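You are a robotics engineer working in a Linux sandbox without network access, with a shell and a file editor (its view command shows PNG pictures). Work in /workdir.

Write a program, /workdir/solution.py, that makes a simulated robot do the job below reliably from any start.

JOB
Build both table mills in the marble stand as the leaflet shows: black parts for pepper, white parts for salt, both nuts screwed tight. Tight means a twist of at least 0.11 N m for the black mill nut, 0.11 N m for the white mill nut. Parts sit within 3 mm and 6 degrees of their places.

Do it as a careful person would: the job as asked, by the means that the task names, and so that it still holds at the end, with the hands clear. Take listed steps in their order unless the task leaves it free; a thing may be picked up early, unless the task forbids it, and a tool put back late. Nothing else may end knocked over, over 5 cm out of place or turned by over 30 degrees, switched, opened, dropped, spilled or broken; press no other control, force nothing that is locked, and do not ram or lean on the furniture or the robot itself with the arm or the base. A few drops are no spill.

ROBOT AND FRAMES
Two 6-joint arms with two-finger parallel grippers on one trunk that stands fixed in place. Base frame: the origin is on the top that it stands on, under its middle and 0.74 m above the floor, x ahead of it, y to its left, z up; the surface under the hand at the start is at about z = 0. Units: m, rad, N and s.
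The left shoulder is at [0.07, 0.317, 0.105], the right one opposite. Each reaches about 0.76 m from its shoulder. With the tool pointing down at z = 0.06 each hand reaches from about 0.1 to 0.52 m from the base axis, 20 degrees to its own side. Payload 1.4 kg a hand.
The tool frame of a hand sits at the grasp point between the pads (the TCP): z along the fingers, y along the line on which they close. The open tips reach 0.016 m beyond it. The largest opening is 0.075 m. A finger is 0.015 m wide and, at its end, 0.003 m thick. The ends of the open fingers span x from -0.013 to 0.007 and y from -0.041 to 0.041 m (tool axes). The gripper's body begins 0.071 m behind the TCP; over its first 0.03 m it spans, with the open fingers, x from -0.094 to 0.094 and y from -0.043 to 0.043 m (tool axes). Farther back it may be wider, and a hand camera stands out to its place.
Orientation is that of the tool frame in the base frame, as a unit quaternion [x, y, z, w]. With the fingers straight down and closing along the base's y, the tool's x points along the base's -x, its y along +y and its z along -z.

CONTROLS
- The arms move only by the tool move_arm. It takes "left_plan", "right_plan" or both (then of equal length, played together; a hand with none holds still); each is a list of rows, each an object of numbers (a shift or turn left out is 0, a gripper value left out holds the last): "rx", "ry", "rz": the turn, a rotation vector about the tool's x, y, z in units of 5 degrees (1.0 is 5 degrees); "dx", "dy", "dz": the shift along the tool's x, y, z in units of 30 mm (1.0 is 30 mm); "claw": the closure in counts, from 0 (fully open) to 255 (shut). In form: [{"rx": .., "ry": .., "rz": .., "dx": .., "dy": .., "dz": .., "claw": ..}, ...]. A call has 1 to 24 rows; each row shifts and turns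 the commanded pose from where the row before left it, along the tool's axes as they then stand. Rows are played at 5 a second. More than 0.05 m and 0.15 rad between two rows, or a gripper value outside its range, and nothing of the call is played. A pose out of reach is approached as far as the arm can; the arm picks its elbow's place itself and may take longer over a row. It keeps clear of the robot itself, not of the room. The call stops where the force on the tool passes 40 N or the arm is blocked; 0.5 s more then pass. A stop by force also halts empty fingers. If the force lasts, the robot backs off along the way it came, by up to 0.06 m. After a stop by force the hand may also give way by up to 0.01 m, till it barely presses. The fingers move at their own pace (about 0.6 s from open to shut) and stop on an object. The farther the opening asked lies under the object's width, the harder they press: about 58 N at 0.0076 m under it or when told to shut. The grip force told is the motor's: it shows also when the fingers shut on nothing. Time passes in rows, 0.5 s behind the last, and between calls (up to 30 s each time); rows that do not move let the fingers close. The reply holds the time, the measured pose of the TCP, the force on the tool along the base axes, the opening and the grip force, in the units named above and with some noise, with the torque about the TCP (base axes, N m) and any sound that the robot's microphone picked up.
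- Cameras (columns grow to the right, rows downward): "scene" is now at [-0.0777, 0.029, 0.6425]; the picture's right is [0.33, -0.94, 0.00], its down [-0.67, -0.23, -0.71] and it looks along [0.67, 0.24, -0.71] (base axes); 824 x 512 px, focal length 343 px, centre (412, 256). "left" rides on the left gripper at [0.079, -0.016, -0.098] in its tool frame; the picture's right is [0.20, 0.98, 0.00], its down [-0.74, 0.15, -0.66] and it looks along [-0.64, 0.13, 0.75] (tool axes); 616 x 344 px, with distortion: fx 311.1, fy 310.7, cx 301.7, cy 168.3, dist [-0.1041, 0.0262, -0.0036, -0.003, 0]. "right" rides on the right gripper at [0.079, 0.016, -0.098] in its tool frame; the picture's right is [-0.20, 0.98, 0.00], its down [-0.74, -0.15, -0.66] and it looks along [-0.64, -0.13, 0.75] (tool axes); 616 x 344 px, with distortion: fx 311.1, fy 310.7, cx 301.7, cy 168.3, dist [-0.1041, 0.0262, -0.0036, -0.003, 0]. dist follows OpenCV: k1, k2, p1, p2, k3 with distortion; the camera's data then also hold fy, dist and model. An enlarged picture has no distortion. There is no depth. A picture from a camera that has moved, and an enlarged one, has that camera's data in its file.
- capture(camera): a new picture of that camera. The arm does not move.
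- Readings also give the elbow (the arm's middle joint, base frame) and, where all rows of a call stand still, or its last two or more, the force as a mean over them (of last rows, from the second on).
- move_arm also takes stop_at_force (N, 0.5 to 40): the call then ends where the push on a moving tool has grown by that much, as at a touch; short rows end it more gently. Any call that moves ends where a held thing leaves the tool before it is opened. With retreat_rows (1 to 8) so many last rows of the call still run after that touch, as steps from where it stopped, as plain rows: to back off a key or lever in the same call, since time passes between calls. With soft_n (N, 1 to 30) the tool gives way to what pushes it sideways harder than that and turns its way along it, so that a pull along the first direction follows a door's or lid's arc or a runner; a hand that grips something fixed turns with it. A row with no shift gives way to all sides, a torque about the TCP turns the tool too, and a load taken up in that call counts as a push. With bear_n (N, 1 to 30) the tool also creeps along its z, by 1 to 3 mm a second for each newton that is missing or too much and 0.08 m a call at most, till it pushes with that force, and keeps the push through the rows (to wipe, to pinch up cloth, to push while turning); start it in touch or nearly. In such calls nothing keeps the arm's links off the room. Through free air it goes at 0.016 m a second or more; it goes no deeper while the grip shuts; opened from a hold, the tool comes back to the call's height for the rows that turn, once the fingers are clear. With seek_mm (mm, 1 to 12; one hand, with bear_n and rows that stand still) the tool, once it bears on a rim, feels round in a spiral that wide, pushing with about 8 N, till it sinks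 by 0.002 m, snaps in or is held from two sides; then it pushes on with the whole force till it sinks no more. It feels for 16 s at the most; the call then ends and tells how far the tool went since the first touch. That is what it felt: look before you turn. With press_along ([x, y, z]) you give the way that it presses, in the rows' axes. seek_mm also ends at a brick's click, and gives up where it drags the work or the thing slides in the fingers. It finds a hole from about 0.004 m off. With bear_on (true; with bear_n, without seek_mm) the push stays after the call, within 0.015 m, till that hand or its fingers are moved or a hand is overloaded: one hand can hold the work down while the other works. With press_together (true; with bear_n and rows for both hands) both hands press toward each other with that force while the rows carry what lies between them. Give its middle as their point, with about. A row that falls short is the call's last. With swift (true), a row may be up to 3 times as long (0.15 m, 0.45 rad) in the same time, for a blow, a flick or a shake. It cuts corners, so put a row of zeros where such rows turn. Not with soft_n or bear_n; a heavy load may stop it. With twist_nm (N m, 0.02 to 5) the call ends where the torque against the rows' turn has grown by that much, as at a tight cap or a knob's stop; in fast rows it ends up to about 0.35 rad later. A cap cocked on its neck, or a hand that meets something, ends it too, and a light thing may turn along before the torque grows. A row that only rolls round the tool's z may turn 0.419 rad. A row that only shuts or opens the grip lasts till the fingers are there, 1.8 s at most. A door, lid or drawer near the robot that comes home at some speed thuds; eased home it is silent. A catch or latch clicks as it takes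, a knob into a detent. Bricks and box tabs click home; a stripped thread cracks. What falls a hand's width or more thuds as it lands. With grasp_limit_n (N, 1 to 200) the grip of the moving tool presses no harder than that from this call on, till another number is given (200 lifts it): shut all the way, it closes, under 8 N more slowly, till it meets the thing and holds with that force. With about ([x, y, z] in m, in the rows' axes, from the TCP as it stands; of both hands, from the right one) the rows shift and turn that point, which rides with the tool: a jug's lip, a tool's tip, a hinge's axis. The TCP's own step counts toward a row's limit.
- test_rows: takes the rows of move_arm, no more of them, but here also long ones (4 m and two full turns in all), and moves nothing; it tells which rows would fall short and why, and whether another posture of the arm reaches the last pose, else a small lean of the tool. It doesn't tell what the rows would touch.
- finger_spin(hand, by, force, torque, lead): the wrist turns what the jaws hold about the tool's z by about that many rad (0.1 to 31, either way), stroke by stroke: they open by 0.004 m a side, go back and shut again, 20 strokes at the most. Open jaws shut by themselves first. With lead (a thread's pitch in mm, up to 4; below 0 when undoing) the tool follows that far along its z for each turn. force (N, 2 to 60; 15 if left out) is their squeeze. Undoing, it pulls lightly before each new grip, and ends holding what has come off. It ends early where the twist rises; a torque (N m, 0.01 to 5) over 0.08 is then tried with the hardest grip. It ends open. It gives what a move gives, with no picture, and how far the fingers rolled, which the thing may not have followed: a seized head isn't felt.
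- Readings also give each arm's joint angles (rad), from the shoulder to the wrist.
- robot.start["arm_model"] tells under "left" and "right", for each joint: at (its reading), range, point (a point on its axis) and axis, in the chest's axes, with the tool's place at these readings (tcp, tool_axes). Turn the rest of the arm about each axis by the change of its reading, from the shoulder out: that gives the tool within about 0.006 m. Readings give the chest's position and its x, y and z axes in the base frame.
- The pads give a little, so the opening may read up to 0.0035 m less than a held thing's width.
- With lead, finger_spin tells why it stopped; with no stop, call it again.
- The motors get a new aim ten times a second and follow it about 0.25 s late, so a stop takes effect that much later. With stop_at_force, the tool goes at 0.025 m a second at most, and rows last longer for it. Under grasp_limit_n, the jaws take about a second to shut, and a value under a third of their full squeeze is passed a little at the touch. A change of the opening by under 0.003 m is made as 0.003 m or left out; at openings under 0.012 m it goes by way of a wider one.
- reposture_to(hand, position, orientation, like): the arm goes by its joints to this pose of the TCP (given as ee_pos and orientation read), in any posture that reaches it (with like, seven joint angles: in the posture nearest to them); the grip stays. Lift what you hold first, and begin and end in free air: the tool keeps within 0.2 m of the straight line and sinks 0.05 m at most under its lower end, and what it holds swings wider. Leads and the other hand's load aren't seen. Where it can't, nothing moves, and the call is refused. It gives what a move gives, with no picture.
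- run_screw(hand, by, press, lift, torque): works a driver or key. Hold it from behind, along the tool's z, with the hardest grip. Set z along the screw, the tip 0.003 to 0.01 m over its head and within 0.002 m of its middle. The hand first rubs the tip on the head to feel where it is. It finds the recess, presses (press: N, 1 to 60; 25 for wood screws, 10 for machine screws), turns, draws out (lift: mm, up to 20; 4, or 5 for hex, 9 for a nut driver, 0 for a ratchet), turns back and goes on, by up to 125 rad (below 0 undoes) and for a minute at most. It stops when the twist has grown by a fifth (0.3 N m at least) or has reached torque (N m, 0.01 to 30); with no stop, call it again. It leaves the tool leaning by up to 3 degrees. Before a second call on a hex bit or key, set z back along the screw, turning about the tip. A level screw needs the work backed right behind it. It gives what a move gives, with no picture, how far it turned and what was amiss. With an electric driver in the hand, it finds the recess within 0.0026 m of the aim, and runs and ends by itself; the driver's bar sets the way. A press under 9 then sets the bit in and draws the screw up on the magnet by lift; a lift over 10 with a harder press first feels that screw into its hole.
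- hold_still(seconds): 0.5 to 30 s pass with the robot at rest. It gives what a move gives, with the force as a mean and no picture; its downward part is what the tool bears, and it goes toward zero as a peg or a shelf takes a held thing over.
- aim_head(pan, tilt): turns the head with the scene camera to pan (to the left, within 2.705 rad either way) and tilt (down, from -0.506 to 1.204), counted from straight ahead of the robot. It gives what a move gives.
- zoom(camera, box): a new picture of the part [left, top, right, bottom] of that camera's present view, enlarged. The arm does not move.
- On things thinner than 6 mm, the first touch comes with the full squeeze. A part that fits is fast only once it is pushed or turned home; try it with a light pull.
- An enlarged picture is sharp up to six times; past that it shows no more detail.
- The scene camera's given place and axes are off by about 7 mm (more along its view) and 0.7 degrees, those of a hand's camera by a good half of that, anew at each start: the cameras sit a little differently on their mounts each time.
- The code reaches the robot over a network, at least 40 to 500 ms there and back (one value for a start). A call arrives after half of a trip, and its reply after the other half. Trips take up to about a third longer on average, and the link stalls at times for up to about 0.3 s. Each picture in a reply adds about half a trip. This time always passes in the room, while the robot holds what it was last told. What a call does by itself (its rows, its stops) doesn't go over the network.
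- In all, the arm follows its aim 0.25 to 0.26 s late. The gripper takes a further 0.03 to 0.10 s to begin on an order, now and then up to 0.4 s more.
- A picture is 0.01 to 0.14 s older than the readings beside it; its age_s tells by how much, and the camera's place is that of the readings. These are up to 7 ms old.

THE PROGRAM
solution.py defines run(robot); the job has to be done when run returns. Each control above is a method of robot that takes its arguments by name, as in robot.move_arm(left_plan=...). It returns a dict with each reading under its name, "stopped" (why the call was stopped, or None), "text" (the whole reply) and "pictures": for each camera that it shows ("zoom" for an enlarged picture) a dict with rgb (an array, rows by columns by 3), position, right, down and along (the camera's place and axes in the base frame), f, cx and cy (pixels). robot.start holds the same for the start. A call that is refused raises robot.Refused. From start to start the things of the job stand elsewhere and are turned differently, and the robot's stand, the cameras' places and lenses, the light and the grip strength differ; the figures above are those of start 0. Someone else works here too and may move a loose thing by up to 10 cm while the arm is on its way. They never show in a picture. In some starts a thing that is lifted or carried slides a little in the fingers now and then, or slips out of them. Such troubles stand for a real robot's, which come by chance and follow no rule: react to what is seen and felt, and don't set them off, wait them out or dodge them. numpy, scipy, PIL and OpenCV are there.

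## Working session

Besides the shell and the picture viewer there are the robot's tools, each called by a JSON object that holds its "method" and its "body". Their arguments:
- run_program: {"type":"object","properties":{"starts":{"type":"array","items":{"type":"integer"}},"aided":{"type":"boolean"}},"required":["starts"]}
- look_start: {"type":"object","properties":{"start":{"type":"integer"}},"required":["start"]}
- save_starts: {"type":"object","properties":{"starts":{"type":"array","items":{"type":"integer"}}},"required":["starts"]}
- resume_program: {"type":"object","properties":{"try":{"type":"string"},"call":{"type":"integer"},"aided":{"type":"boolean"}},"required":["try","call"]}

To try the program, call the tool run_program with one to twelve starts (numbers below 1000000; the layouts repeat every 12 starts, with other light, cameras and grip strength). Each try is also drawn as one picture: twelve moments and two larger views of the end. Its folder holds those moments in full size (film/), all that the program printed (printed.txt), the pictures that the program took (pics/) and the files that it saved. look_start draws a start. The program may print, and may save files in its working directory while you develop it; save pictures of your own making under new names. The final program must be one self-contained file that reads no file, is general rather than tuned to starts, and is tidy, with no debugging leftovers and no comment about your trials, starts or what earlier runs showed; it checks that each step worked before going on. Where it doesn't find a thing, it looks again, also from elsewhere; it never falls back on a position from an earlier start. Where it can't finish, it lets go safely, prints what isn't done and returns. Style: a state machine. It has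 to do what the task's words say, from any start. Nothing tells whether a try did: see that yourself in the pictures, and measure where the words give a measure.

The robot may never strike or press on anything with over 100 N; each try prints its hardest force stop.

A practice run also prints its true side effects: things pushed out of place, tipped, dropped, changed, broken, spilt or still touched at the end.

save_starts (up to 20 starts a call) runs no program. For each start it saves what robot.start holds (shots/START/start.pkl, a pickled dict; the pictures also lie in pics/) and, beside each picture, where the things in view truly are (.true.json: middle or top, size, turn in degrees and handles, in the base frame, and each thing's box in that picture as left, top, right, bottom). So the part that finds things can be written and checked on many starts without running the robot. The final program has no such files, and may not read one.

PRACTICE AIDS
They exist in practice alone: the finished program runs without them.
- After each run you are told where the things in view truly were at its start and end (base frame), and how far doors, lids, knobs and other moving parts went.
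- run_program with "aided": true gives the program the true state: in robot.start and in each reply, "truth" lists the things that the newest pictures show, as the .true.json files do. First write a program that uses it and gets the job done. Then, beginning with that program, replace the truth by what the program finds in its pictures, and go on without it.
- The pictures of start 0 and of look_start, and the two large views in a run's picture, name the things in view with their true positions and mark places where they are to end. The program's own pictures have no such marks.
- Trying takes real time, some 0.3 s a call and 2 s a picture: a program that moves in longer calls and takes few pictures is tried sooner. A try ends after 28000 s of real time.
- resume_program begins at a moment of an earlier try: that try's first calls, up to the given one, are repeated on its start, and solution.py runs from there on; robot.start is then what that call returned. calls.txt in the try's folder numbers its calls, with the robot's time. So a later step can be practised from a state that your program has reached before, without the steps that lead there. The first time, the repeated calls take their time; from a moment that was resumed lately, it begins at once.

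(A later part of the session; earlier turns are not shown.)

```bash
cd /workdir/dev; cat p4_world.py p5_survey.py
```

```text
# ---------------------------------------------------------------------------------- the world

COLOURS = ("black", "white")
STEPS = ("jar", "spring", "ring", "cone", "crown", "nut")       # the leaflet's order
STEEL = ("spring", "crown")                                     # these fit either mill


class Thing:
    """A part of a mill; its pose has its origin in the middle of the part's underside."""

    def __init__(self, kind, colour, pose, score=1.0):
        self.kind, self.colour, self.pose, self.score = kind, "steel" if kind in STEEL else colour, pose, score
        self.shape, self.tries = SHAPES[kind], 0
        self.rough = False      # whether it was only seen from afar by a hand's camera that had no bearings
        self.shunned = []       # the tool's axes in the grasps that were tried on it
        self.sightings = {}     # by arm: its pose in that arm's readings
        self.opening = min(2 * self.shape.radius + 0.02, WIDEST)

    def __str__(self):
        return f"{self.colour} {self.kind}"

    @property
    def middle(self):
        return self.pose.on_axis(self.shape.height / 2)

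    @property
    def upright(self):
        return self.pose.axis[2] > 0.7

    @property
    def lying(self):
        return abs(self.pose.axis[2]) <= 0.7

    @property
    def rest_height(self):
        """How high its middle is over what it rests on."""
        return self.shape.radius if self.lying else self.shape.height / 2

    def hidden(self, screens, eye):
        points = self.pose.point(self.shape.corners[::4])
        return np.any([shape.hides(pose, points, eye) for shape, pose in screens if pose is not self.pose], axis=0).mean() > 0.3

    def among(self, things):
        return any(self.kind == other.kind and norm(self.middle - other.middle) < 0.02 + self.shape.radius for other in things)


class Mill:
    """One mill as far as it is built."""

    def __init__(self, colour):
        self.colour, self.well = colour, None
        self.checked, self.tight = True, False  # whether its last part was seen to sit right; whether its nut is tight
        self.parts, self.shapes = [], []        # with each part, the shape of all up to it

    def __str__(self):
        return "pepper mill" if self.colour == "black" else "salt mill"

    @property
    def shape(self):
        return self.shapes[-1]

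    def add(self, kind):
        self.shapes.append(self.shape.topped(SHAPES[kind], SEATS[kind]) if self.parts else SHAPES[kind])
        self.parts.append(kind)
        self.checked = False

    def remove(self):
        del self.parts[-1], self.shapes[-1]
        self.checked = True

    def needs(self):
        """The (kind, colour) of the parts that are still to come, in their order."""
        return [(kind, "steel" if kind in STEEL else self.colour) for kind in STEPS[len(self.parts):]]


class World:
    """What is known of the table, as (shape, pose) pairs and Things."""

    BODY = [(Block.slab(72, 200, 12), Pose((0.06, y, 0))) for y in (-0.3, 0.3)] + [
        (drum(42, 140), Pose((0.065, y, 0))) for y in (-0.3, 0.3)] + [(drum(54, 30), Pose((0.01, 0, 0)))]
    MAST = (drum(38, 700), ORIGIN)

    def __init__(self):
        self.room, self.clutter, self.loose = [], [], []
        self.stand = self.board = None
        self.mills = [Mill(colour) for colour in COLOURS]

    def furniture(self, without=()):
        solids = self.BODY + self.room + [(STAND, self.stand)] * bool(self.stand and STAND not in without)
        return solids + [(mill.shape, Pose(mill.well)) for mill in self.mills if mill.parts and mill not in without]

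    def pegs(self):
        return [(PEG, self.board * Pose(peg)) for peg in PEGS] if self.board else []

    def solids(self, without=()):
        solids = self.furniture(without) + self.clutter + self.pegs() + [self.MAST]
        solids += [(BOARD, self.board)] * bool(self.board and BOARD not in without)
        return solids + [(thing.shape, thing.pose) for thing in self.loose if thing not in without]

    def landmarks(self):
        """The solids whose edges are known."""
        solids = self.furniture() + [(PLATES, ORIGIN)] + [(BOARD, self.board)] * bool(self.board)
        solids = [(shape, pose) for shape, pose in solids if (shape.lines if isinstance(shape, Block) else shape.rims)]
        return solids[::-1] + [(thing.shape, thing.pose) for thing in self.loose if not thing.rough]

    def replace(self, old, new):
        """Notes a part that a hand has seen or put down, as resting squarely on what is under it."""
        axis = unit(new.pose.axis * (vec(1, 1, 0) if new.lying else UP))
        axis = axis * (-1 if new.shape.reversible and axis[2] < 0 else 1)
        middle = at_height(new.middle, self.floor(new.middle) + new.rest_height)
        new.pose = Pose.along(middle - axis * new.shape.height / 2, axis)
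        new.tries, new.shunned, new.sightings = (old.tries, old.shunned, {}) if old else (0, [], {})
        self.loose = [thing for thing in self.loose if thing is not old] + [new]

    def floor(self, point):
        """The height of what a part would stand on here."""
        slabs = [(shape, pose) for shape, pose in ((STAND, self.stand), (BOARD, self.board)) if pose]
        return max((shape.height for shape, pose in slabs if shape.gap(pose, at_height(point, 0.004)) < 0), default=0.0)

    @staticmethod
    def within_reach(points):
        return (np.hypot(points[..., 0] - 0.06, np.abs(points[..., 1]) - 0.3) < 0.68) & (points[..., 0] > -0.03) & (norm(points[..., :2]) > 0.085)

    def wanted(self):
        """The (kind, colour) of each part that is not built in yet."""
        return [part for mill in self.mills for part in mill.needs()]


def less(wanted, things):
    """What remains of a list of (kind, colour) when these things are taken from it."""
    rest = list(wanted)
    for thing in things:
        if (thing.kind, thing.colour) in rest:
            rest.remove((thing.kind, thing.colour))
    return rest


def clearance(solids, centres, radii, most=0.04):
    """The least gap between any of the balls and any solid, up to `most`; balls lie along the last axis."""
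    points = centres.reshape(-1, 3)
    radii = np.broadcast_to(radii, centres.shape[:-1]).ravel()
    gaps = np.full(len(points), most)
    for shape, pose in solids:
        corners = pose.point(shape.corners)
        low, high = corners.min(axis=0) - most, corners.max(axis=0) + most
        near = np.arange(len(points))
        for k in (2, 1, 0):
            near = near[(points[near, k] + radii[near] > low[k]) & (points[near, k] - radii[near] < high[k])]
        if len(near):
            gaps[near] = np.minimum(gaps[near], shape.gap(pose, points[near]) - radii[near])
    return gaps.reshape(centres.shape[:-1]).min(axis=-1)

# ---------------------------------------------------------------------------------- the survey

class TopView(View):
    """A camera's whole view, laid flat on the table in cells of 1 mm, and what in it is not wood."""

    FAR, LEFT, ROWS, COLUMNS = 0.85, 0.85, 950, 1560

    def __init__(self, camera, tiles):
        size = camera.whole.size
        views = [camera.enlarge((vec(i, j) + 0.5) * size / tiles, tiles) for i in range(tiles) for j in range(tiles)]
        eye = views[0].eye
        super().__init__(dict(rgb=np.zeros((self.ROWS, self.COLUMNS, 3)), position=eye, f=eye[2] / MM,
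                              right=(0, -1, 0), down=(-1, 0, 0), along=-UP,
                              cx=(self.LEFT - eye[1]) / MM, cy=(self.FAR - eye[0]) / MM))
        self.x, self.y = self.FAR - (np.arange(self.ROWS) + 0.5) * MM, self.LEFT - (np.arange(self.COLUMNS) + 0.5) * MM
        self.seen = np.zeros((self.ROWS, self.COLUMNS), bool)
        cells = np.stack(np.broadcast_arrays(self.x[:, None], self.y, 0.0), axis=-1).astype(np.float32)
        for view in views:
            pixels = view.project(cells).astype(np.float32)
            inside = view.holds(pixels, -1.5)
            self.rgb[inside] = cv2.remap(view.rgb, pixels, None, cv2.INTER_LINEAR, borderMode=cv2.BORDER_REPLICATE)[inside]
            self.seen |= inside
        self.tell_from_wood()

    def tell_from_wood(self):
        smooth = cv2.GaussianBlur(self.rgb, (0, 0), 0.9) + 1.0
        few = smooth[::4, ::4][self.seen[::4, ::4] & (self.x[::4, None] < 0.6) & (np.abs(self.y[::4]) < 0.6)]
        warmth = few[:, 0] / few[:, 2]
        warm = few[(warmth > np.percentile(warmth, 55)) & (norm(few) > np.median(norm(few)))]
        self.wood = unit(np.median(unit(warm), axis=0)).astype(np.float32)
        light = smooth @ self.wood
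        tint = norm(smooth - light[..., None] * self.wood) / np.maximum(light, 0.3 * np.median(norm(warm)))
        woody = ((tint < 0.04) & self.seen & (light > 0.3 * np.median(norm(warm))))[::4, ::4].astype(np.float32) + 1e-4
        around = cv2.GaussianBlur(light[::4, ::4] * woody, (0, 0), 6) / cv2.GaussianBlur(woody, (0, 0), 6)
        self.light = light / cv2.resize(around, light.shape[::-1])
        self.green = smooth[..., 1] / smooth[..., 0] / (self.wood[1] / self.wood[0])
        self.red = self.seen & (self.green < 0.6) & (self.light > 0.3)
        self.foreign = self.seen * np.maximum(np.clip((tint - 0.035) / 0.07, 0, 1), np.clip((0.58 - self.light) / 0.2, 0, 1))

    def shade(self, points):
        return self.sample(self.rgb, self.project(points)).mean() + 1.0

    def shadow(self, solids, grow=0):
        """The cells that these solids cover."""
        mask = np.zeros(self.seen.shape, np.uint8)
        for shape, pose in solids:
            for corners in pose.point(shape.hulls) - self.eye + 0.005 * UP:
                low, high = corners[corners[:, 2] < 0][:, None], corners[corners[:, 2] >= 0]
                cut = low + (high - low) * low[..., 2:] / (low[..., 2:] - high[:, 2:])
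                outline = self.project(np.vstack([low[:, 0], cut.reshape(-1, 3)]) + self.eye - 0.005 * UP)
                if len(outline):
                    cv2.fillConvexPoly(mask, cv2.convexHull(np.round(outline).astype(np.int32)), 1)
        return cv2.dilate(mask, disc(grow)) > 0

    def blobs(self, image, sigma):
        """How much each cell is the middle of a bright round spot of about this size."""
        shrink = max(1, int(sigma / 3))
        small = cv2.GaussianBlur(image.astype(np.float32), (0, 0), sigma)[::shrink, ::shrink]
        xx, yy, xy = (cv2.Sobel(small, cv2.CV_32F, *order) / 4 for order in ((2, 0), (0, 2), (1, 1)))
        roundness = -(xx + yy) / 2 - np.hypot((xx - yy) / 2, xy)
        spread = np.float32([[1 / shrink, 0, 0], [0, 1 / shrink, 0]])
        return cv2.warpAffine(roundness, spread, image.shape[::-1], flags=cv2.INTER_LINEAR | cv2.WARP_INVERSE_MAP) * (sigma / shrink) ** 2

    def patches(self, mask, least):
        """The outlines, as points on the table, of the mask's patches of at least this many cells."""
        outlines = cv2.findContours(mask.astype(np.uint8), cv2.RETR_EXTERNAL, cv2.CHAIN_APPROX_NONE)[0]
        return [self.on_plane(outline[:, 0].astype(float)) for outline in outlines if cv2.contourArea(outline) >= least]


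def disc(radius):
    return cv2.getStructuringElement(cv2.MORPH_ELLIPSE, (2 * radius + 1,) * 2)


def opened(mask, kernel):
    return cv2.morphologyEx(mask.astype(np.uint8), cv2.MORPH_OPEN, kernel) > 0


def prism(outline, height, lines=()):
    return Block([(x / MM, y / MM, z) for x, y, *_ in outline for z in (0, height / MM)], lines), ORIGIN


def find_room(top):
    """The wall on the left, the wall ahead and the leaflets that lean before it."""
    x = np.arange(0.15, 0.6, 0.004)
    ys, slopes = np.arange(0.38, 0.84, MM), np.linspace(-0.04, 0.04, 9)
    lines = np.stack(np.broadcast_arrays(x, ys[:, None, None] + slopes[:, None] * (x - 0.35), 0.0), axis=-1)
    light = np.log(cv2.GaussianBlur(top.rgb.sum(axis=2), (0, 0), 1.5) + 10)
    inner, outer = (top.project(lines + (0, side * 0.004, 0)) for side in (-1, 1))
    step = np.median((top.sample(light, inner) - top.sample(light, outer)) * top.sample(np.float32(top.seen), outer), axis=-1)
    foot = lines[np.unravel_index(np.argmax(step), step.shape)]
    left, feet = (foot[:, 1].min(), [(foot[[0, -1]] / MM, 0.5)]) if step.max() > 0.1 else (top.LEFT, [])
    between = (top.y < left - 0.05) & (top.y > -0.4)
    walled = (top.foreign[:, between] > 0.4).mean(axis=1) > 0.9
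    ahead = top.x[walled & (top.x > 0.4)].min(initial=top.FAR)
    room = [prism([(x, y) for x in (-0.4, 1.2) for y in (left, 1.4)], 1.0, feet),
            prism([(x, y) for x in (ahead - 0.02, 1.4) for y in (-1.4, 1.4)], 1.0)]
    paper = (top.foreign > 0.4) & (top.x[:, None] < ahead) & (top.x[:, None] > 0.3) & (top.y < left)
    paper = opened(cv2.morphologyEx(paper.astype(np.uint8), cv2.MORPH_CLOSE, disc(2)), np.ones((140, 75), np.uint8))
    for outline in top.patches(paper, 0):
        if outline[:, 0].max() > ahead - 0.01:
            room.append(leaflet_on(outline))
    return room


def leaflet_on(outline):
    """A leaning leaflet whose foot is the longest straight stretch on the near side of this outline."""
    near = outline[outline[:, 0] < outline[:, 0].max() - 0.1]
    feet = [(np.round((near[:, 0] - slope * near[:, 1]) / 0.004), slope) for slope in np.linspace(-0.15, 0.15, 31)]
    rank, slope = max(feet, key=lambda foot: np.unique(foot[0], return_counts=True)[1].max())
    values, counts = np.unique(rank, return_counts=True)
    foot = values[np.argmax(counts)] * 0.004
    ys = near[np.abs(near[:, 0] - slope * near[:, 1] - foot) < 0.012, 1]
    ends = (ys.min() - (0.3 if ys.min() < -0.5 else 0.0), ys.max())
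    corners = [(foot + slope * y + back, y, z) for y in ends for back, z in ((0, 0), (0.15, 0.265), (0.2, 0.265), (0.2, 0))]
    return Block(np.array(corners) / MM, [(np.array(corners[::4]) / MM, 0.5)]), ORIGIN


def find_stand(top, world, arms):
    """Finds the marble stand, and which of its wells has the white label."""
    marble = opened((top.green > 1.2) & (top.light > 0.35) & top.seen & ~top.shadow(world.BODY + world.room + arms), disc(4))
    guesses = [world.stand] if world.stand else []
    for outline in top.patches(cv2.morphologyEx(marble.astype(np.uint8), cv2.MORPH_CLOSE, disc(8)), 5000):
        middle, sides, angle = cv2.minAreaRect(np.float32(outline[:, :2]))
        middle = at_height(top.on_plane(top.project(at_height(middle, 0)), 0.8 * STAND.height), 0)
        guesses += [Pose(middle, rot(UP * np.radians(angle + 90 * (sides[0] < sides[1]) + turn))) for turn in (0, 180)]
    letters, bare = (np.stack(grid(np.linspace(-0.024, 0.024, 48), ys, [0.0]), axis=1)
                     for ys in (np.linspace(-0.005, 0.005, 10), np.linspace(0.010, 0.013, 3)))
    built = [mill for mill in world.mills if mill.parts]
    found = []
    for guess in guesses:
        mills = [(mill.shape, Pose(guess.point(world.stand.local(mill.well)))) for mill in built]
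        fit = Fit(top, STAND, guess, vec(0.008, 0.008, 0.0003), vec(0.002, 0.002, 0.06), mills + arms).run()
        ink = [np.log(top.shade(fit.pose.point(label + letters)) / top.shade(fit.pose.point(label + bare))) for label in LABELS]
        if guess.R[:, 0] @ world.stand.R[:, 0] > 0 if built else min(ink) < -0.05 and max(ink) > 0.1:
            found.append((fit.score, fit.pose, ink))
    score, pose, ink = max(found, key=lambda entry: entry[0], default=(0.0, None, None))
    if score < 0.5:
        raise Trouble("the marble stand and its labels are not in sight")
    wells = [world.stand.local(mill.well) for mill in world.mills] if built else [WELLS[i] for i in np.argsort(ink)]
    world.stand = Pose(at_height(pose.p, 0), rot(UP * bearing(pose.R[:, 0])))
    for mill, well in zip(world.mills, wells):
        mill.well = world.stand.point(well)


def find_board(top, camera, hidden):
    """The pose of the wooden parts board, known by its row of pegs; None if there is none."""
    spots = np.clip(top.blobs(np.clip(1 - top.light, 0, 0.5), 2.5), 0, 0.08) * ~hidden
    spots = cv2.dilate(spots, disc(2))[::2, ::2]
    rows = []
    for angle in np.arange(0, np.pi, 0.035):
        shifts = [top.project(level(angle) * peg[0] + UP * 0.014) - top.project(UP * 0.014) for peg in PEGS]
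        total = sum(np.roll(spots, np.round(-shift[::-1] / 2).astype(int), axis=(0, 1)) for shift in shifts)
        rows.append((total.max(), angle, np.unravel_index(total.argmax(), total.shape)))
    for _, angle, (row, column) in sorted(rows, reverse=True)[:3]:
        guess = Pose(at_height(top.on_plane(vec(column, row) * 2, 0.014), 0), rot(UP * angle))
        view = camera.look(guess.point(BOARD.corners), 0.02)
        fit = Fit(view, BOARD, guess, vec(0.004, 0.004, 0.001), vec(0.003, 0.003, 0.04)).run()
        if fit.score > 0.5:
            return fit.pose
    return None


def colour_of(fit):
    return "white" if fit.paleness() > 1.1 else "black"


def stances(kind, lying):
    """The axes that a part may have on the table, each with the height of the part's middle."""
    shape = SHAPES[kind]
    either_way = shape.reversible
    if lying:
        return [(level(angle), shape.radius) for angle in np.arange(0, np.pi * (2 - either_way), np.pi / 6)]
    return [(axis, shape.height / 2) for axis in ([UP] if either_way or kind == "jar" else [UP, -UP])]


class Spot:
    """A round patch in a top view that may be a part."""

    KINDS = {19: ("jar", "crown"), 9: ("ring", "cone", "nut"), 4: ("spring",)}      # by the patch's size in cells

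    def __init__(self, top, cell, size, floor, promise):
        self.top, self.cell, self.size, self.floor, self.promise = top, cell, size, floor, promise
        self.index, self.view, self.best = (int(cell[1]), int(cell[0])), None, None

    def guesses(self, kind, lying):
        shape = SHAPES[kind]
        marks = {"jar": (0.092, 0.045), "crown": (0.05, 0.025)}.get(kind, (0.6 * shape.height,))
        for (axis, height), mark in itertools.product(stances(kind, lying), marks):
            point = self.top.on_plane(self.cell, self.floor + height + axis[2] * (mark - shape.height / 2))
            yield Pose.along(point - axis * mark, axis)

    def try_out(self, camera, kinds, lying, screens, slack):
        """Fits these kinds of part here, and keeps the best."""
        reach = {4: 0.025, 9: 0.04, 19: 0.1}[self.size]
        for kind in set(kinds) & set(self.KINDS[self.size]):
            self.view = self.view or camera.look(self.top.on_plane(self.cell, self.floor + 0.5 * reach), reach)
            for guess in self.guesses(kind, lying):
                tilt = vec(0.05, 0.05, 0.2) if lying else slack
                spread = lopsided(guess.p - self.view.eye, 0.001 + 0.2 * slack, 0.002 + 0.0006 * self.size)
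                fit = Fit(self.view, SHAPES[kind], guess, spread, tilt, screens)
                thing = self.judge(kind, fit.run(1 if lying else 2))
                if self.best is None or thing.score > self.best.score:
                    self.best = thing

    def judge(self, kind, fit):
        """Weighs a fit by its edges and by whether the part's body differs from the wood."""
        back = [fit.pose.on_axis(t * fit.shape.height) + UP * fit.shape.radius / 2 for t in np.linspace(0.1, 0.9, 9)]
        mirrors = kind in STEEL and fit.pose.axis[2] < 0.7      # a steel face that is not turned up looks like the wood
        fill = self.top.sample(self.top.foreign, self.top.project(back if mirrors else fit.skin())).mean() / (0.25 if kind in STEEL else 0.55)
        thing = Thing(kind, colour_of(fit), fit.pose, fit.score * min(1.0, fill) * min(1.0, fit.share / 0.6))
        axis = unit(fit.pose.axis * (vec(1, 1, 0) if thing.lying else UP))
        middle = self.top.on_plane(self.top.project(thing.middle), self.floor + thing.rest_height)
        thing.pose = Pose.along(middle - axis * thing.shape.height / 2, axis)
        thing.score -= 0.0 if thing.upright else 0.05
        return thing


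class Survey:
    """Finds the loose parts in a camera's top view. `slack` (rad) tells how truly that camera is placed."""

    SURE, LIKELY = 0.72, 0.57

    def __init__(self, camera, top, world, screens, slack, credible):
        self.camera, self.top, self.world, self.slack, self.credible = camera, top, world, slack, credible
        self.screens = world.furniture() + screens
        self.hidden = top.shadow(self.screens) | ~top.seen
        self.other_job = ((ndimage.distance_transform_edt(~opened(top.red, disc(4))) < 10)
                          | (ndimage.distance_transform_edt(~opened(top.red, disc(25))) < 110)) & top.red.any()
        self.things, self.known = [], []

    def free(self):
        known = [(thing.shape, thing.pose) for thing in self.things] + self.world.pegs()
        return ~(self.hidden | self.top.shadow(known, 2))

    def covers(self, points):
        """Whether a small part at each of these points would have shown in full."""
        unseen = cv2.dilate(np.uint8(~self.free()), disc(18))
        return self.top.sample(np.float32(unseen), self.top.project(points)) < 0.5

    def spots(self, size):
        """The round patches of this size that have wood around them and that nothing explains yet."""
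        top, free = self.top, self.free()
        odd = top.foreign * free
        crowd = np.float32(top.foreign > 0.3) * (0.5 + 0.5 * np.float32(free))
        roundness = top.blobs(odd, size)
        peaks = (roundness == cv2.dilate(roundness, np.ones((3 * size,) * 2))) & (roundness > (0.05 if size < 9 else 0.11))
        around, spots = np.array(circle(0, 0, 0, 1))[:, :2], []
        for row, column in zip(*np.nonzero(peaks & free & ~self.other_job)):
            cell = vec(column, row)
            filled = np.mean([top.sample(odd, cell + around * size * reach) for reach in (0.4, 0.8, 1.2)])
            alone = 1 - np.mean(top.sample(crowd, cell + around * (2.3 * size + 6)))
            if filled > 0.5 and alone > (0.7 if size < 9 else 0.4) and self.world.within_reach(top.on_plane(cell)):
                spots.append(Spot(top, cell, size, self.world.floor(top.on_plane(cell, 0.015)), alone + filled))
        return sorted(spots, key=lambda spot: -spot.promise)[:16]

    def run(self, wanted):
        """Looks for the `wanted` parts: standing ones first, from large to small, then lying ones."""
        doubtful = []
        for size, kinds in Spot.KINDS.items():
            for spot in self.spots(size):
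                if any(kind in kinds for kind, _ in less(wanted, self.things)) and self.free()[spot.index]:
                    spot.try_out(self.camera, kinds, False, self.screens, self.slack)
                    if spot.best.among(self.known) or not self.credible(spot.best):
                        continue
                    if spot.best.score > self.SURE:
                        self.things.append(spot.best)
                    else:
                        doubtful.append(spot)
        lacking = [kind for kind, _ in less(wanted, self.things)]
        for spot in doubtful:
            if self.free()[spot.index]:
                spot.try_out(self.camera, lacking, True, self.screens, self.slack)
        for spot in sorted(doubtful, key=lambda spot: -spot.best.score - 0.3 * spot.promise):
            needed = (spot.best.kind, spot.best.colour) in less(wanted, self.things)
            near = norm(spot.best.middle - self.world.stand.p) < 0.7
            if needed and near and spot.best.score > self.LIKELY and self.free()[spot.index] and self.credible(spot.best):
                self.things.append(spot.best)
        return self.things

    def clutter(self, known):
        """Blocks that enclose whatever else is on the table; what is broad may also be tall."""
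        rest = opened((self.top.foreign > 0.5) & self.free() & ~self.top.shadow(self.screens + [(thing.shape, thing.pose) for thing in known], 12), disc(5))
        broad = opened(rest, disc(36))
        return [prism(outline[::3], height) for mask, height in ((rest, 0.035), (broad, 0.21))
                for outline in self.top.patches(mask, 150) if self.world.within_reach(outline).any()]
```

```bash
cd /workdir/dev; cat p6_plan.py p7_scout.py
```

```text
# ---------------------------------------------------------------------------------- planning

PARK = vec(0.0, -0.5, 1.1, 0.97, 0.0, 0.0)      # out of the head camera's sight of the table
TURNS = np.arange(-np.pi, np.pi, np.pi / 18)


def filling(shape):
    """Small balls (x, y, z, radius) just under a part's skin."""
    return np.array([(*point, 3) for r, low, high in shape.drums
                     for z in np.linspace(low + 3, high - 3, int((high - low) / 25) + 2)
                     for point in circle(0, 0, z, r - 3)[:40:5 if r > 7 else 40]]) * MM


class Planner:
    """Judges an arm's postures against solids, and finds ways among them."""

    MARGIN = 0.012

    def __init__(self, arm, solids, opening, chance):
        self.arm, self.chain, self.solids, self.chance = arm, arm.chain, solids, chance
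        self.carried = self.chain.hand_balls(opening)
        self.carried[:, 3] += np.minimum(0.06 * norm(self.carried[:, :3] - TIPS), 0.01)
        if arm.load:
            load = filling(arm.load.shape)
            self.carried = np.vstack([self.carried, np.c_[arm.grip.point(load[:, :3]), load[:, 3]]])

    def room(self, q):
        """For each posture, the least gap to a solid or to the arm itself, and the lowest point's height."""
        centres, radii = self.chain.balls(q, self.carried)
        hand, upper = slice(0, len(self.carried) + 2, 3), slice(-5, None)
        own = norm(centres[..., hand, None, :] - centres[..., None, upper, :]) - radii[hand, None] - radii[upper]
        gaps = np.minimum(clearance(self.solids, centres[..., :-2, :], radii[:-2]), own.min(axis=(-1, -2)))
        return gaps, (centres[..., 2] - radii).min(axis=-1)

    def judge(self, p, R, floor=0.0):
        """Takes rows of tool poses. Gives their postures and, by row, the least slack and room."""
        q, slack = self.chain.solve(p, np.broadcast_to(R, p.shape + (3,)))
        slack = slack.min(axis=1)
        room = np.full(len(p), -1.0)
        if (slack > 0.04).any():
            gaps, lowest = self.room(q[slack > 0.04])
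            room[slack > 0.04] = np.where(lowest.min(axis=1) > floor - 0.004, gaps.min(axis=1), -1.0)
        return q, slack, room

    @staticmethod
    def discomfort(slack, room):
        return 3 * np.maximum(0.25 - slack, 0) + np.maximum(vec(0.03, 0.012, 0.002) - room[:, None], 0) @ vec(12, 70, 300)

    def hiding(self, postures, points, eye):
        """For each posture, the share of these points that the arm hides from the eye."""
        centres, radii = self.chain.balls(postures, self.carried)
        return np.array([Balls.cover(row, radii, points, eye).mean() for row in centres])

    def near(self, q):
        """Postures above and behind this one."""
        p, R = self.chain.links(q)[:2]
        shifts = np.array([way * length for way in (UP, -R[:, 2]) for length in (0.03, 0.07, 0.12)])
        moved, slack = self.chain.solve(p + shifts, np.broadcast_to(R, (len(shifts), 3, 3)))
        raised = [q + vec(0, -back, fold, 0, 0, 0) for back in (0.2, 0.45, 0.8) for fold in (0.0, 0.6 * back)]
        return list(moved[slack > 0]) + raised + [vec(q[0], -0.3, 1.3, 1.2, 0, 0)]

    def passable(self, a, b, ends, margin):
        """Whether the even move from a to b keeps the margin; near the `ends` of the way, less will do."""
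        count = int(max(norm(self.chain.links(a)[0] - self.chain.links(b)[0]) / 0.01, np.abs(b - a).max() / 0.03)) + 2
        q = np.linspace(a, b, count)
        p, _, (*_, wrist), _ = self.chain.links(q)
        out = np.sum((wrist - self.chain.base)[:, :2] * np.c_[np.cos(q[:, 0]), np.sin(q[:, 0])], axis=1)
        needed = np.min([gap - 0.002 + 0.25 * norm(p - place) for place, gap in ends], axis=0)
        return out.min() > 0.04 and np.all(np.minimum(*self.room(q)) > np.minimum(needed, margin))

    def route(self, goal):
        """The shortest free way from the arm's posture to this one, over a growing set of stops."""
        stops = [self.arm.posture, goal]
        ends = [(self.chain.links(q)[0], min(gaps[0] for gaps in self.room(q[None]))) for q in stops]
        stops += [np.clip(q, Chain.LOW + 0.05, Chain.HIGH - 0.05) for end in stops for q in self.near(end)]
        for margin in self.MARGIN * vec(1.5, 1.0, 0.7, 0.4):
            q = np.array(stops)
            q = q[(np.minimum(*self.room(q)) > margin / 2) | (np.arange(len(q)) < 2)]
            p = self.chain.links(q)[0]
            lengths, free = cdist(p, p) + 0.1 * cdist(q, q) + 0.03, set()
            while (before := shortest_path(lengths, indices=1, return_predecessors=True)[1])[0] >= 0:
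                way = [0]
                while way[-1] != 1:
                    way.append(before[way[-1]])
                for i, j in zip(way, way[1:]):
                    if (i, j) not in free and not self.passable(q[i], q[j], ends, margin):
                        lengths[i, j] = lengths[j, i] = 0.0
                        break
                    free.add((i, j))
                else:
                    return q[way]
            more = q[self.chance.integers(len(q), size=16)] + self.chance.normal(0, 0.25, (16, 6))
            stops += list(np.clip(more, Chain.LOW + 0.05, Chain.HIGH - 0.05))
        raise Trouble(f"there is no free way for the {self.arm.name} arm")

    def vantage(self, points, screens, leans, partner, shunned):
        """A posture from which the hand's camera sees these points well, or None.

        It looks across, and keeps clear of, the sight of an eye at `partner`, and stays away from the `shunned` places.
        """
        camera = self.arm.camera
        yaw, lean, distance = grid(TURNS + self.chance.uniform(0, 0.17), leans, (0.21, 0.25, 0.3, 0.36, 0.44))
        R = pointing(yaw, lean)
        sight = R @ camera.sight
        eyes = points.mean(axis=0) - distance[:, None] * sight
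        q, slack, room = self.judge((eyes - R @ camera.place)[:, None], R[:, None], floor=0.03)
        good = (room > 0.02) & (slack > 0.1)
        if not good.any():
            return None
        q, across = q[good, 0], unit((points.mean(axis=0) - partner) * vec(1, 1, 0))
        hidden = [np.any([shape.hides(pose, eyes[good], point) for shape, pose in screens], axis=0) for point in points]
        cost = 4 * np.mean(hidden, axis=0) + 3 * self.hiding(q, points, partner) + 2 * (sight[good] @ across) ** 2
        cost += 2.5 * distance[good] + 10 * (0.04 - room[good]) + np.maximum(0.3 - slack[good], 0)
        cost += sum(2 * np.exp(-(norm(eyes[good] - eye) / 0.08) ** 2) for eye in shunned)
        return q[np.argmin(cost)]


class Crew:
    """The arms and the head camera, with what they know of the table."""

    def __init__(self, robot):
        self.link = Link(robot)
        self.left, self.right = self.arms = Arm(self.link, "left", 1), Arm(self.link, "right", -1)
        self.world, self.head, self.chance = World(), None, np.random.default_rng(0)

    def planner(self, arm, opening=None, without=()):
        other = self.right if arm is self.left else self.left
        return Planner(arm, self.world.solids(without) + [other.body()], arm.opening if opening is None else opening, self.chance)

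    def travel(self, arm, posture):
        arm.sweep(self.planner(arm).route(posture))
        goal = Pose(*arm.chain.links(posture)[:2])
        if norm(arm.pose.p - goal.p) > 0.03:
            raise Trouble(f"the {arm.name} arm did not get to where it was sent")
        arm.check_load()

    def park(self, arm):
        if np.abs(arm.posture - PARK).max() > 0.15:
            self.travel(arm, PARK)

    def wake(self):
        """Raises both hands straight off the table, parks them and trues all cameras."""
        for arm in self.arms:
            tips, yaw = arm.pose.point(TIPS), arm.posture[0]
            arm.slide(tips_at(tips + 0.03 * UP, pointing(yaw, 0.15)))
            arm.slide(tips_at(at_height(tips, 0.22) - 0.02 * level(yaw), pointing(yaw, 0.55)))
            arm.camera.true_up()
            arm.sweep([arm.posture, PARK])
            arm.camera.true_up()
        self.head = HeadCamera(self.link)

# ---------------------------------------------------------------------------------- looking about

def steep(points, eye):
    return unit(eye - points)[..., 2] > 0.67


class Scout:
    """Keeps the world up to date."""

    def __init__(self, crew):
        self.crew, self.world = crew, crew.world
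        self.last_glance = self.blind = self.lost_at = None
        self.mistaken = []      # Things that a close look did not bear out

    def credible(self, thing):
        return not any(thing.kind == other.kind and norm(thing.middle - other.middle) < 0.015 for other in self.mistaken)

    def survey(self):
        """Looks over the whole table with the head camera."""
        world, head = self.world, self.crew.head
        top = TopView(head, 3)
        arms = [arm.body(0.85) for arm in self.crew.arms]
        world.room = world.room or find_room(top)
        find_stand(top, world, arms)
        survey = Survey(head, top, world, arms, 0.01, self.credible)
        world.board = find_board(top, head, survey.hidden) or world.board
        screens = survey.screens + [(thing.shape, thing.pose) for thing in world.loose if thing.kind == "jar"]
        kept = [thing for thing in world.loose if thing.hidden(screens, top.eye)]
        found = survey.run(less(world.wanted(), kept + [arm.load for arm in self.crew.arms if arm.load]))
        same = {new: old for new in found for old in world.loose if old.tries and norm(new.middle - old.middle) < 0.012}
        world.loose = [same.get(thing, thing) for thing in found] + [thing for thing in kept if not thing.among(found)]
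        world.clutter = survey.clutter(kept)
        cells = np.stack(grid(np.arange(0, 0.7, 0.015), np.arange(-0.5, 0.8, 0.015), [0.008]), axis=1)
        cells = cells[world.within_reach(cells) & (clearance(world.furniture() + [world.MAST], cells[:, None], 0.0) > 0.004)]
        odd = (clearance(world.clutter, cells[:, None], 0.0) < 0) & (top.sample(np.float32(survey.other_job), top.project(cells)) < 0.5)
        self.blind = cells[odd | ~survey.covers(cells)]
        self.last_glance = self.glance()

    def glance(self):
        arms = [arm.body(1.2) for arm in self.crew.arms]
        return TopView(self.crew.head, 1), arms, list(self.world.loose)

    def unchanged(self):
        """Whether a glance shows the table as it was, but for what the arms did since."""
        (before, arms_before, things), (now, arms, _) = self.last_glance, self.glance()
        taken = [(thing.shape, thing.pose) for thing in things if thing not in self.world.loose]
        mills = [(drum(36, 165), Pose(mill.well)) for mill in self.world.mills]
        expected = now.shadow(arms_before + arms + taken + mills + self.world.room, 14)
        changed = opened(np.abs(now.foreign - before.foreign) > 0.5, disc(3)) & ~expected
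        self.last_glance = now, arms, list(self.world.loose)
        return not changed.any()

    def outlook(self, arm, worth):
        """The posture from which a hand's camera looks steeply down on the most of the blind cells, and their worth."""
        planner = self.crew.planner(arm, WIDEST)
        q = self.crew.chance.uniform((-1.9, -0.8, 0.7, 0.5, -1.1, -1.95), (1.9, 1.1, 2.2, 1.45, 1.1, 1.95), (6000, 6))
        p, R = arm.chain.links(q)[:2]
        eyes = p + R @ arm.camera.place
        fit = ((R @ arm.camera.sight)[:, 2] < -0.7) & (eyes[:, 2] > 0.2) & (eyes[:, 2] < 0.45)
        fit[fit] = np.minimum(*planner.room(q[fit])) > 0.03
        q, p, R, eyes = q[fit], p[fit], R[fit], eyes[fit]
        framed = arm.camera.frames((self.blind - p[:, None]) @ R) & steep(self.blind, eyes[:, None])
        views = []
        for i in np.argsort(-(framed @ worth))[:30]:
            cells = self.blind[framed[i]]
            hidden = np.any([shape.hides(pose, cells, eyes[i]) for shape, pose in self.world.furniture()], axis=0)
            views.append((worth[framed[i]] @ ~hidden, q[i], arm))
        return max(views, key=lambda view: view[0])

    def search(self):
        """Looks with a hand's camera at what no camera has seen yet, first near where a part was lost; tells whether any such is left."""
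        crew, world = self.crew, self.world
        if not len(self.blind):
            return False
        worth = np.exp(-(norm(self.blind - world.stand.p) / 0.45) ** 2)
        worth += 10 * np.exp(-(norm((self.blind - self.lost_at)[:, :2]) / 0.12) ** 2) if self.lost_at is not None else 0
        gain, posture, arm = max((self.outlook(arm, worth) for arm in crew.arms), key=lambda view: view[0])
        if gain < 0.8:
            return False
        arm.open(WIDEST)
        crew.travel(arm, posture)
        screens = crew.left.screens(arm.camera) + crew.right.screens(arm.camera)
        camera = arm.camera.with_bearings(world.landmarks(), screens)
        top, rough = TopView(camera, 2), camera.error is ORIGIN
        screens = [(shape, camera.error.inverse() * pose) for shape, pose in screens]
        survey = Survey(camera, top, world, screens, 0.06 if rough else 0.025, self.credible)
        survey.known = world.loose
        for thing in survey.run(less(world.wanted(), world.loose)):
            thing.rough = rough
            world.loose.append(thing)
        looked_at = arm.camera.frames(arm.pose.local(self.blind)) & (crew.chance.random(len(self.blind)) < 0.5)
        self.blind = self.blind[~(steep(self.blind, top.eye) & (survey.covers(self.blind) | looked_at))]
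        return True
```

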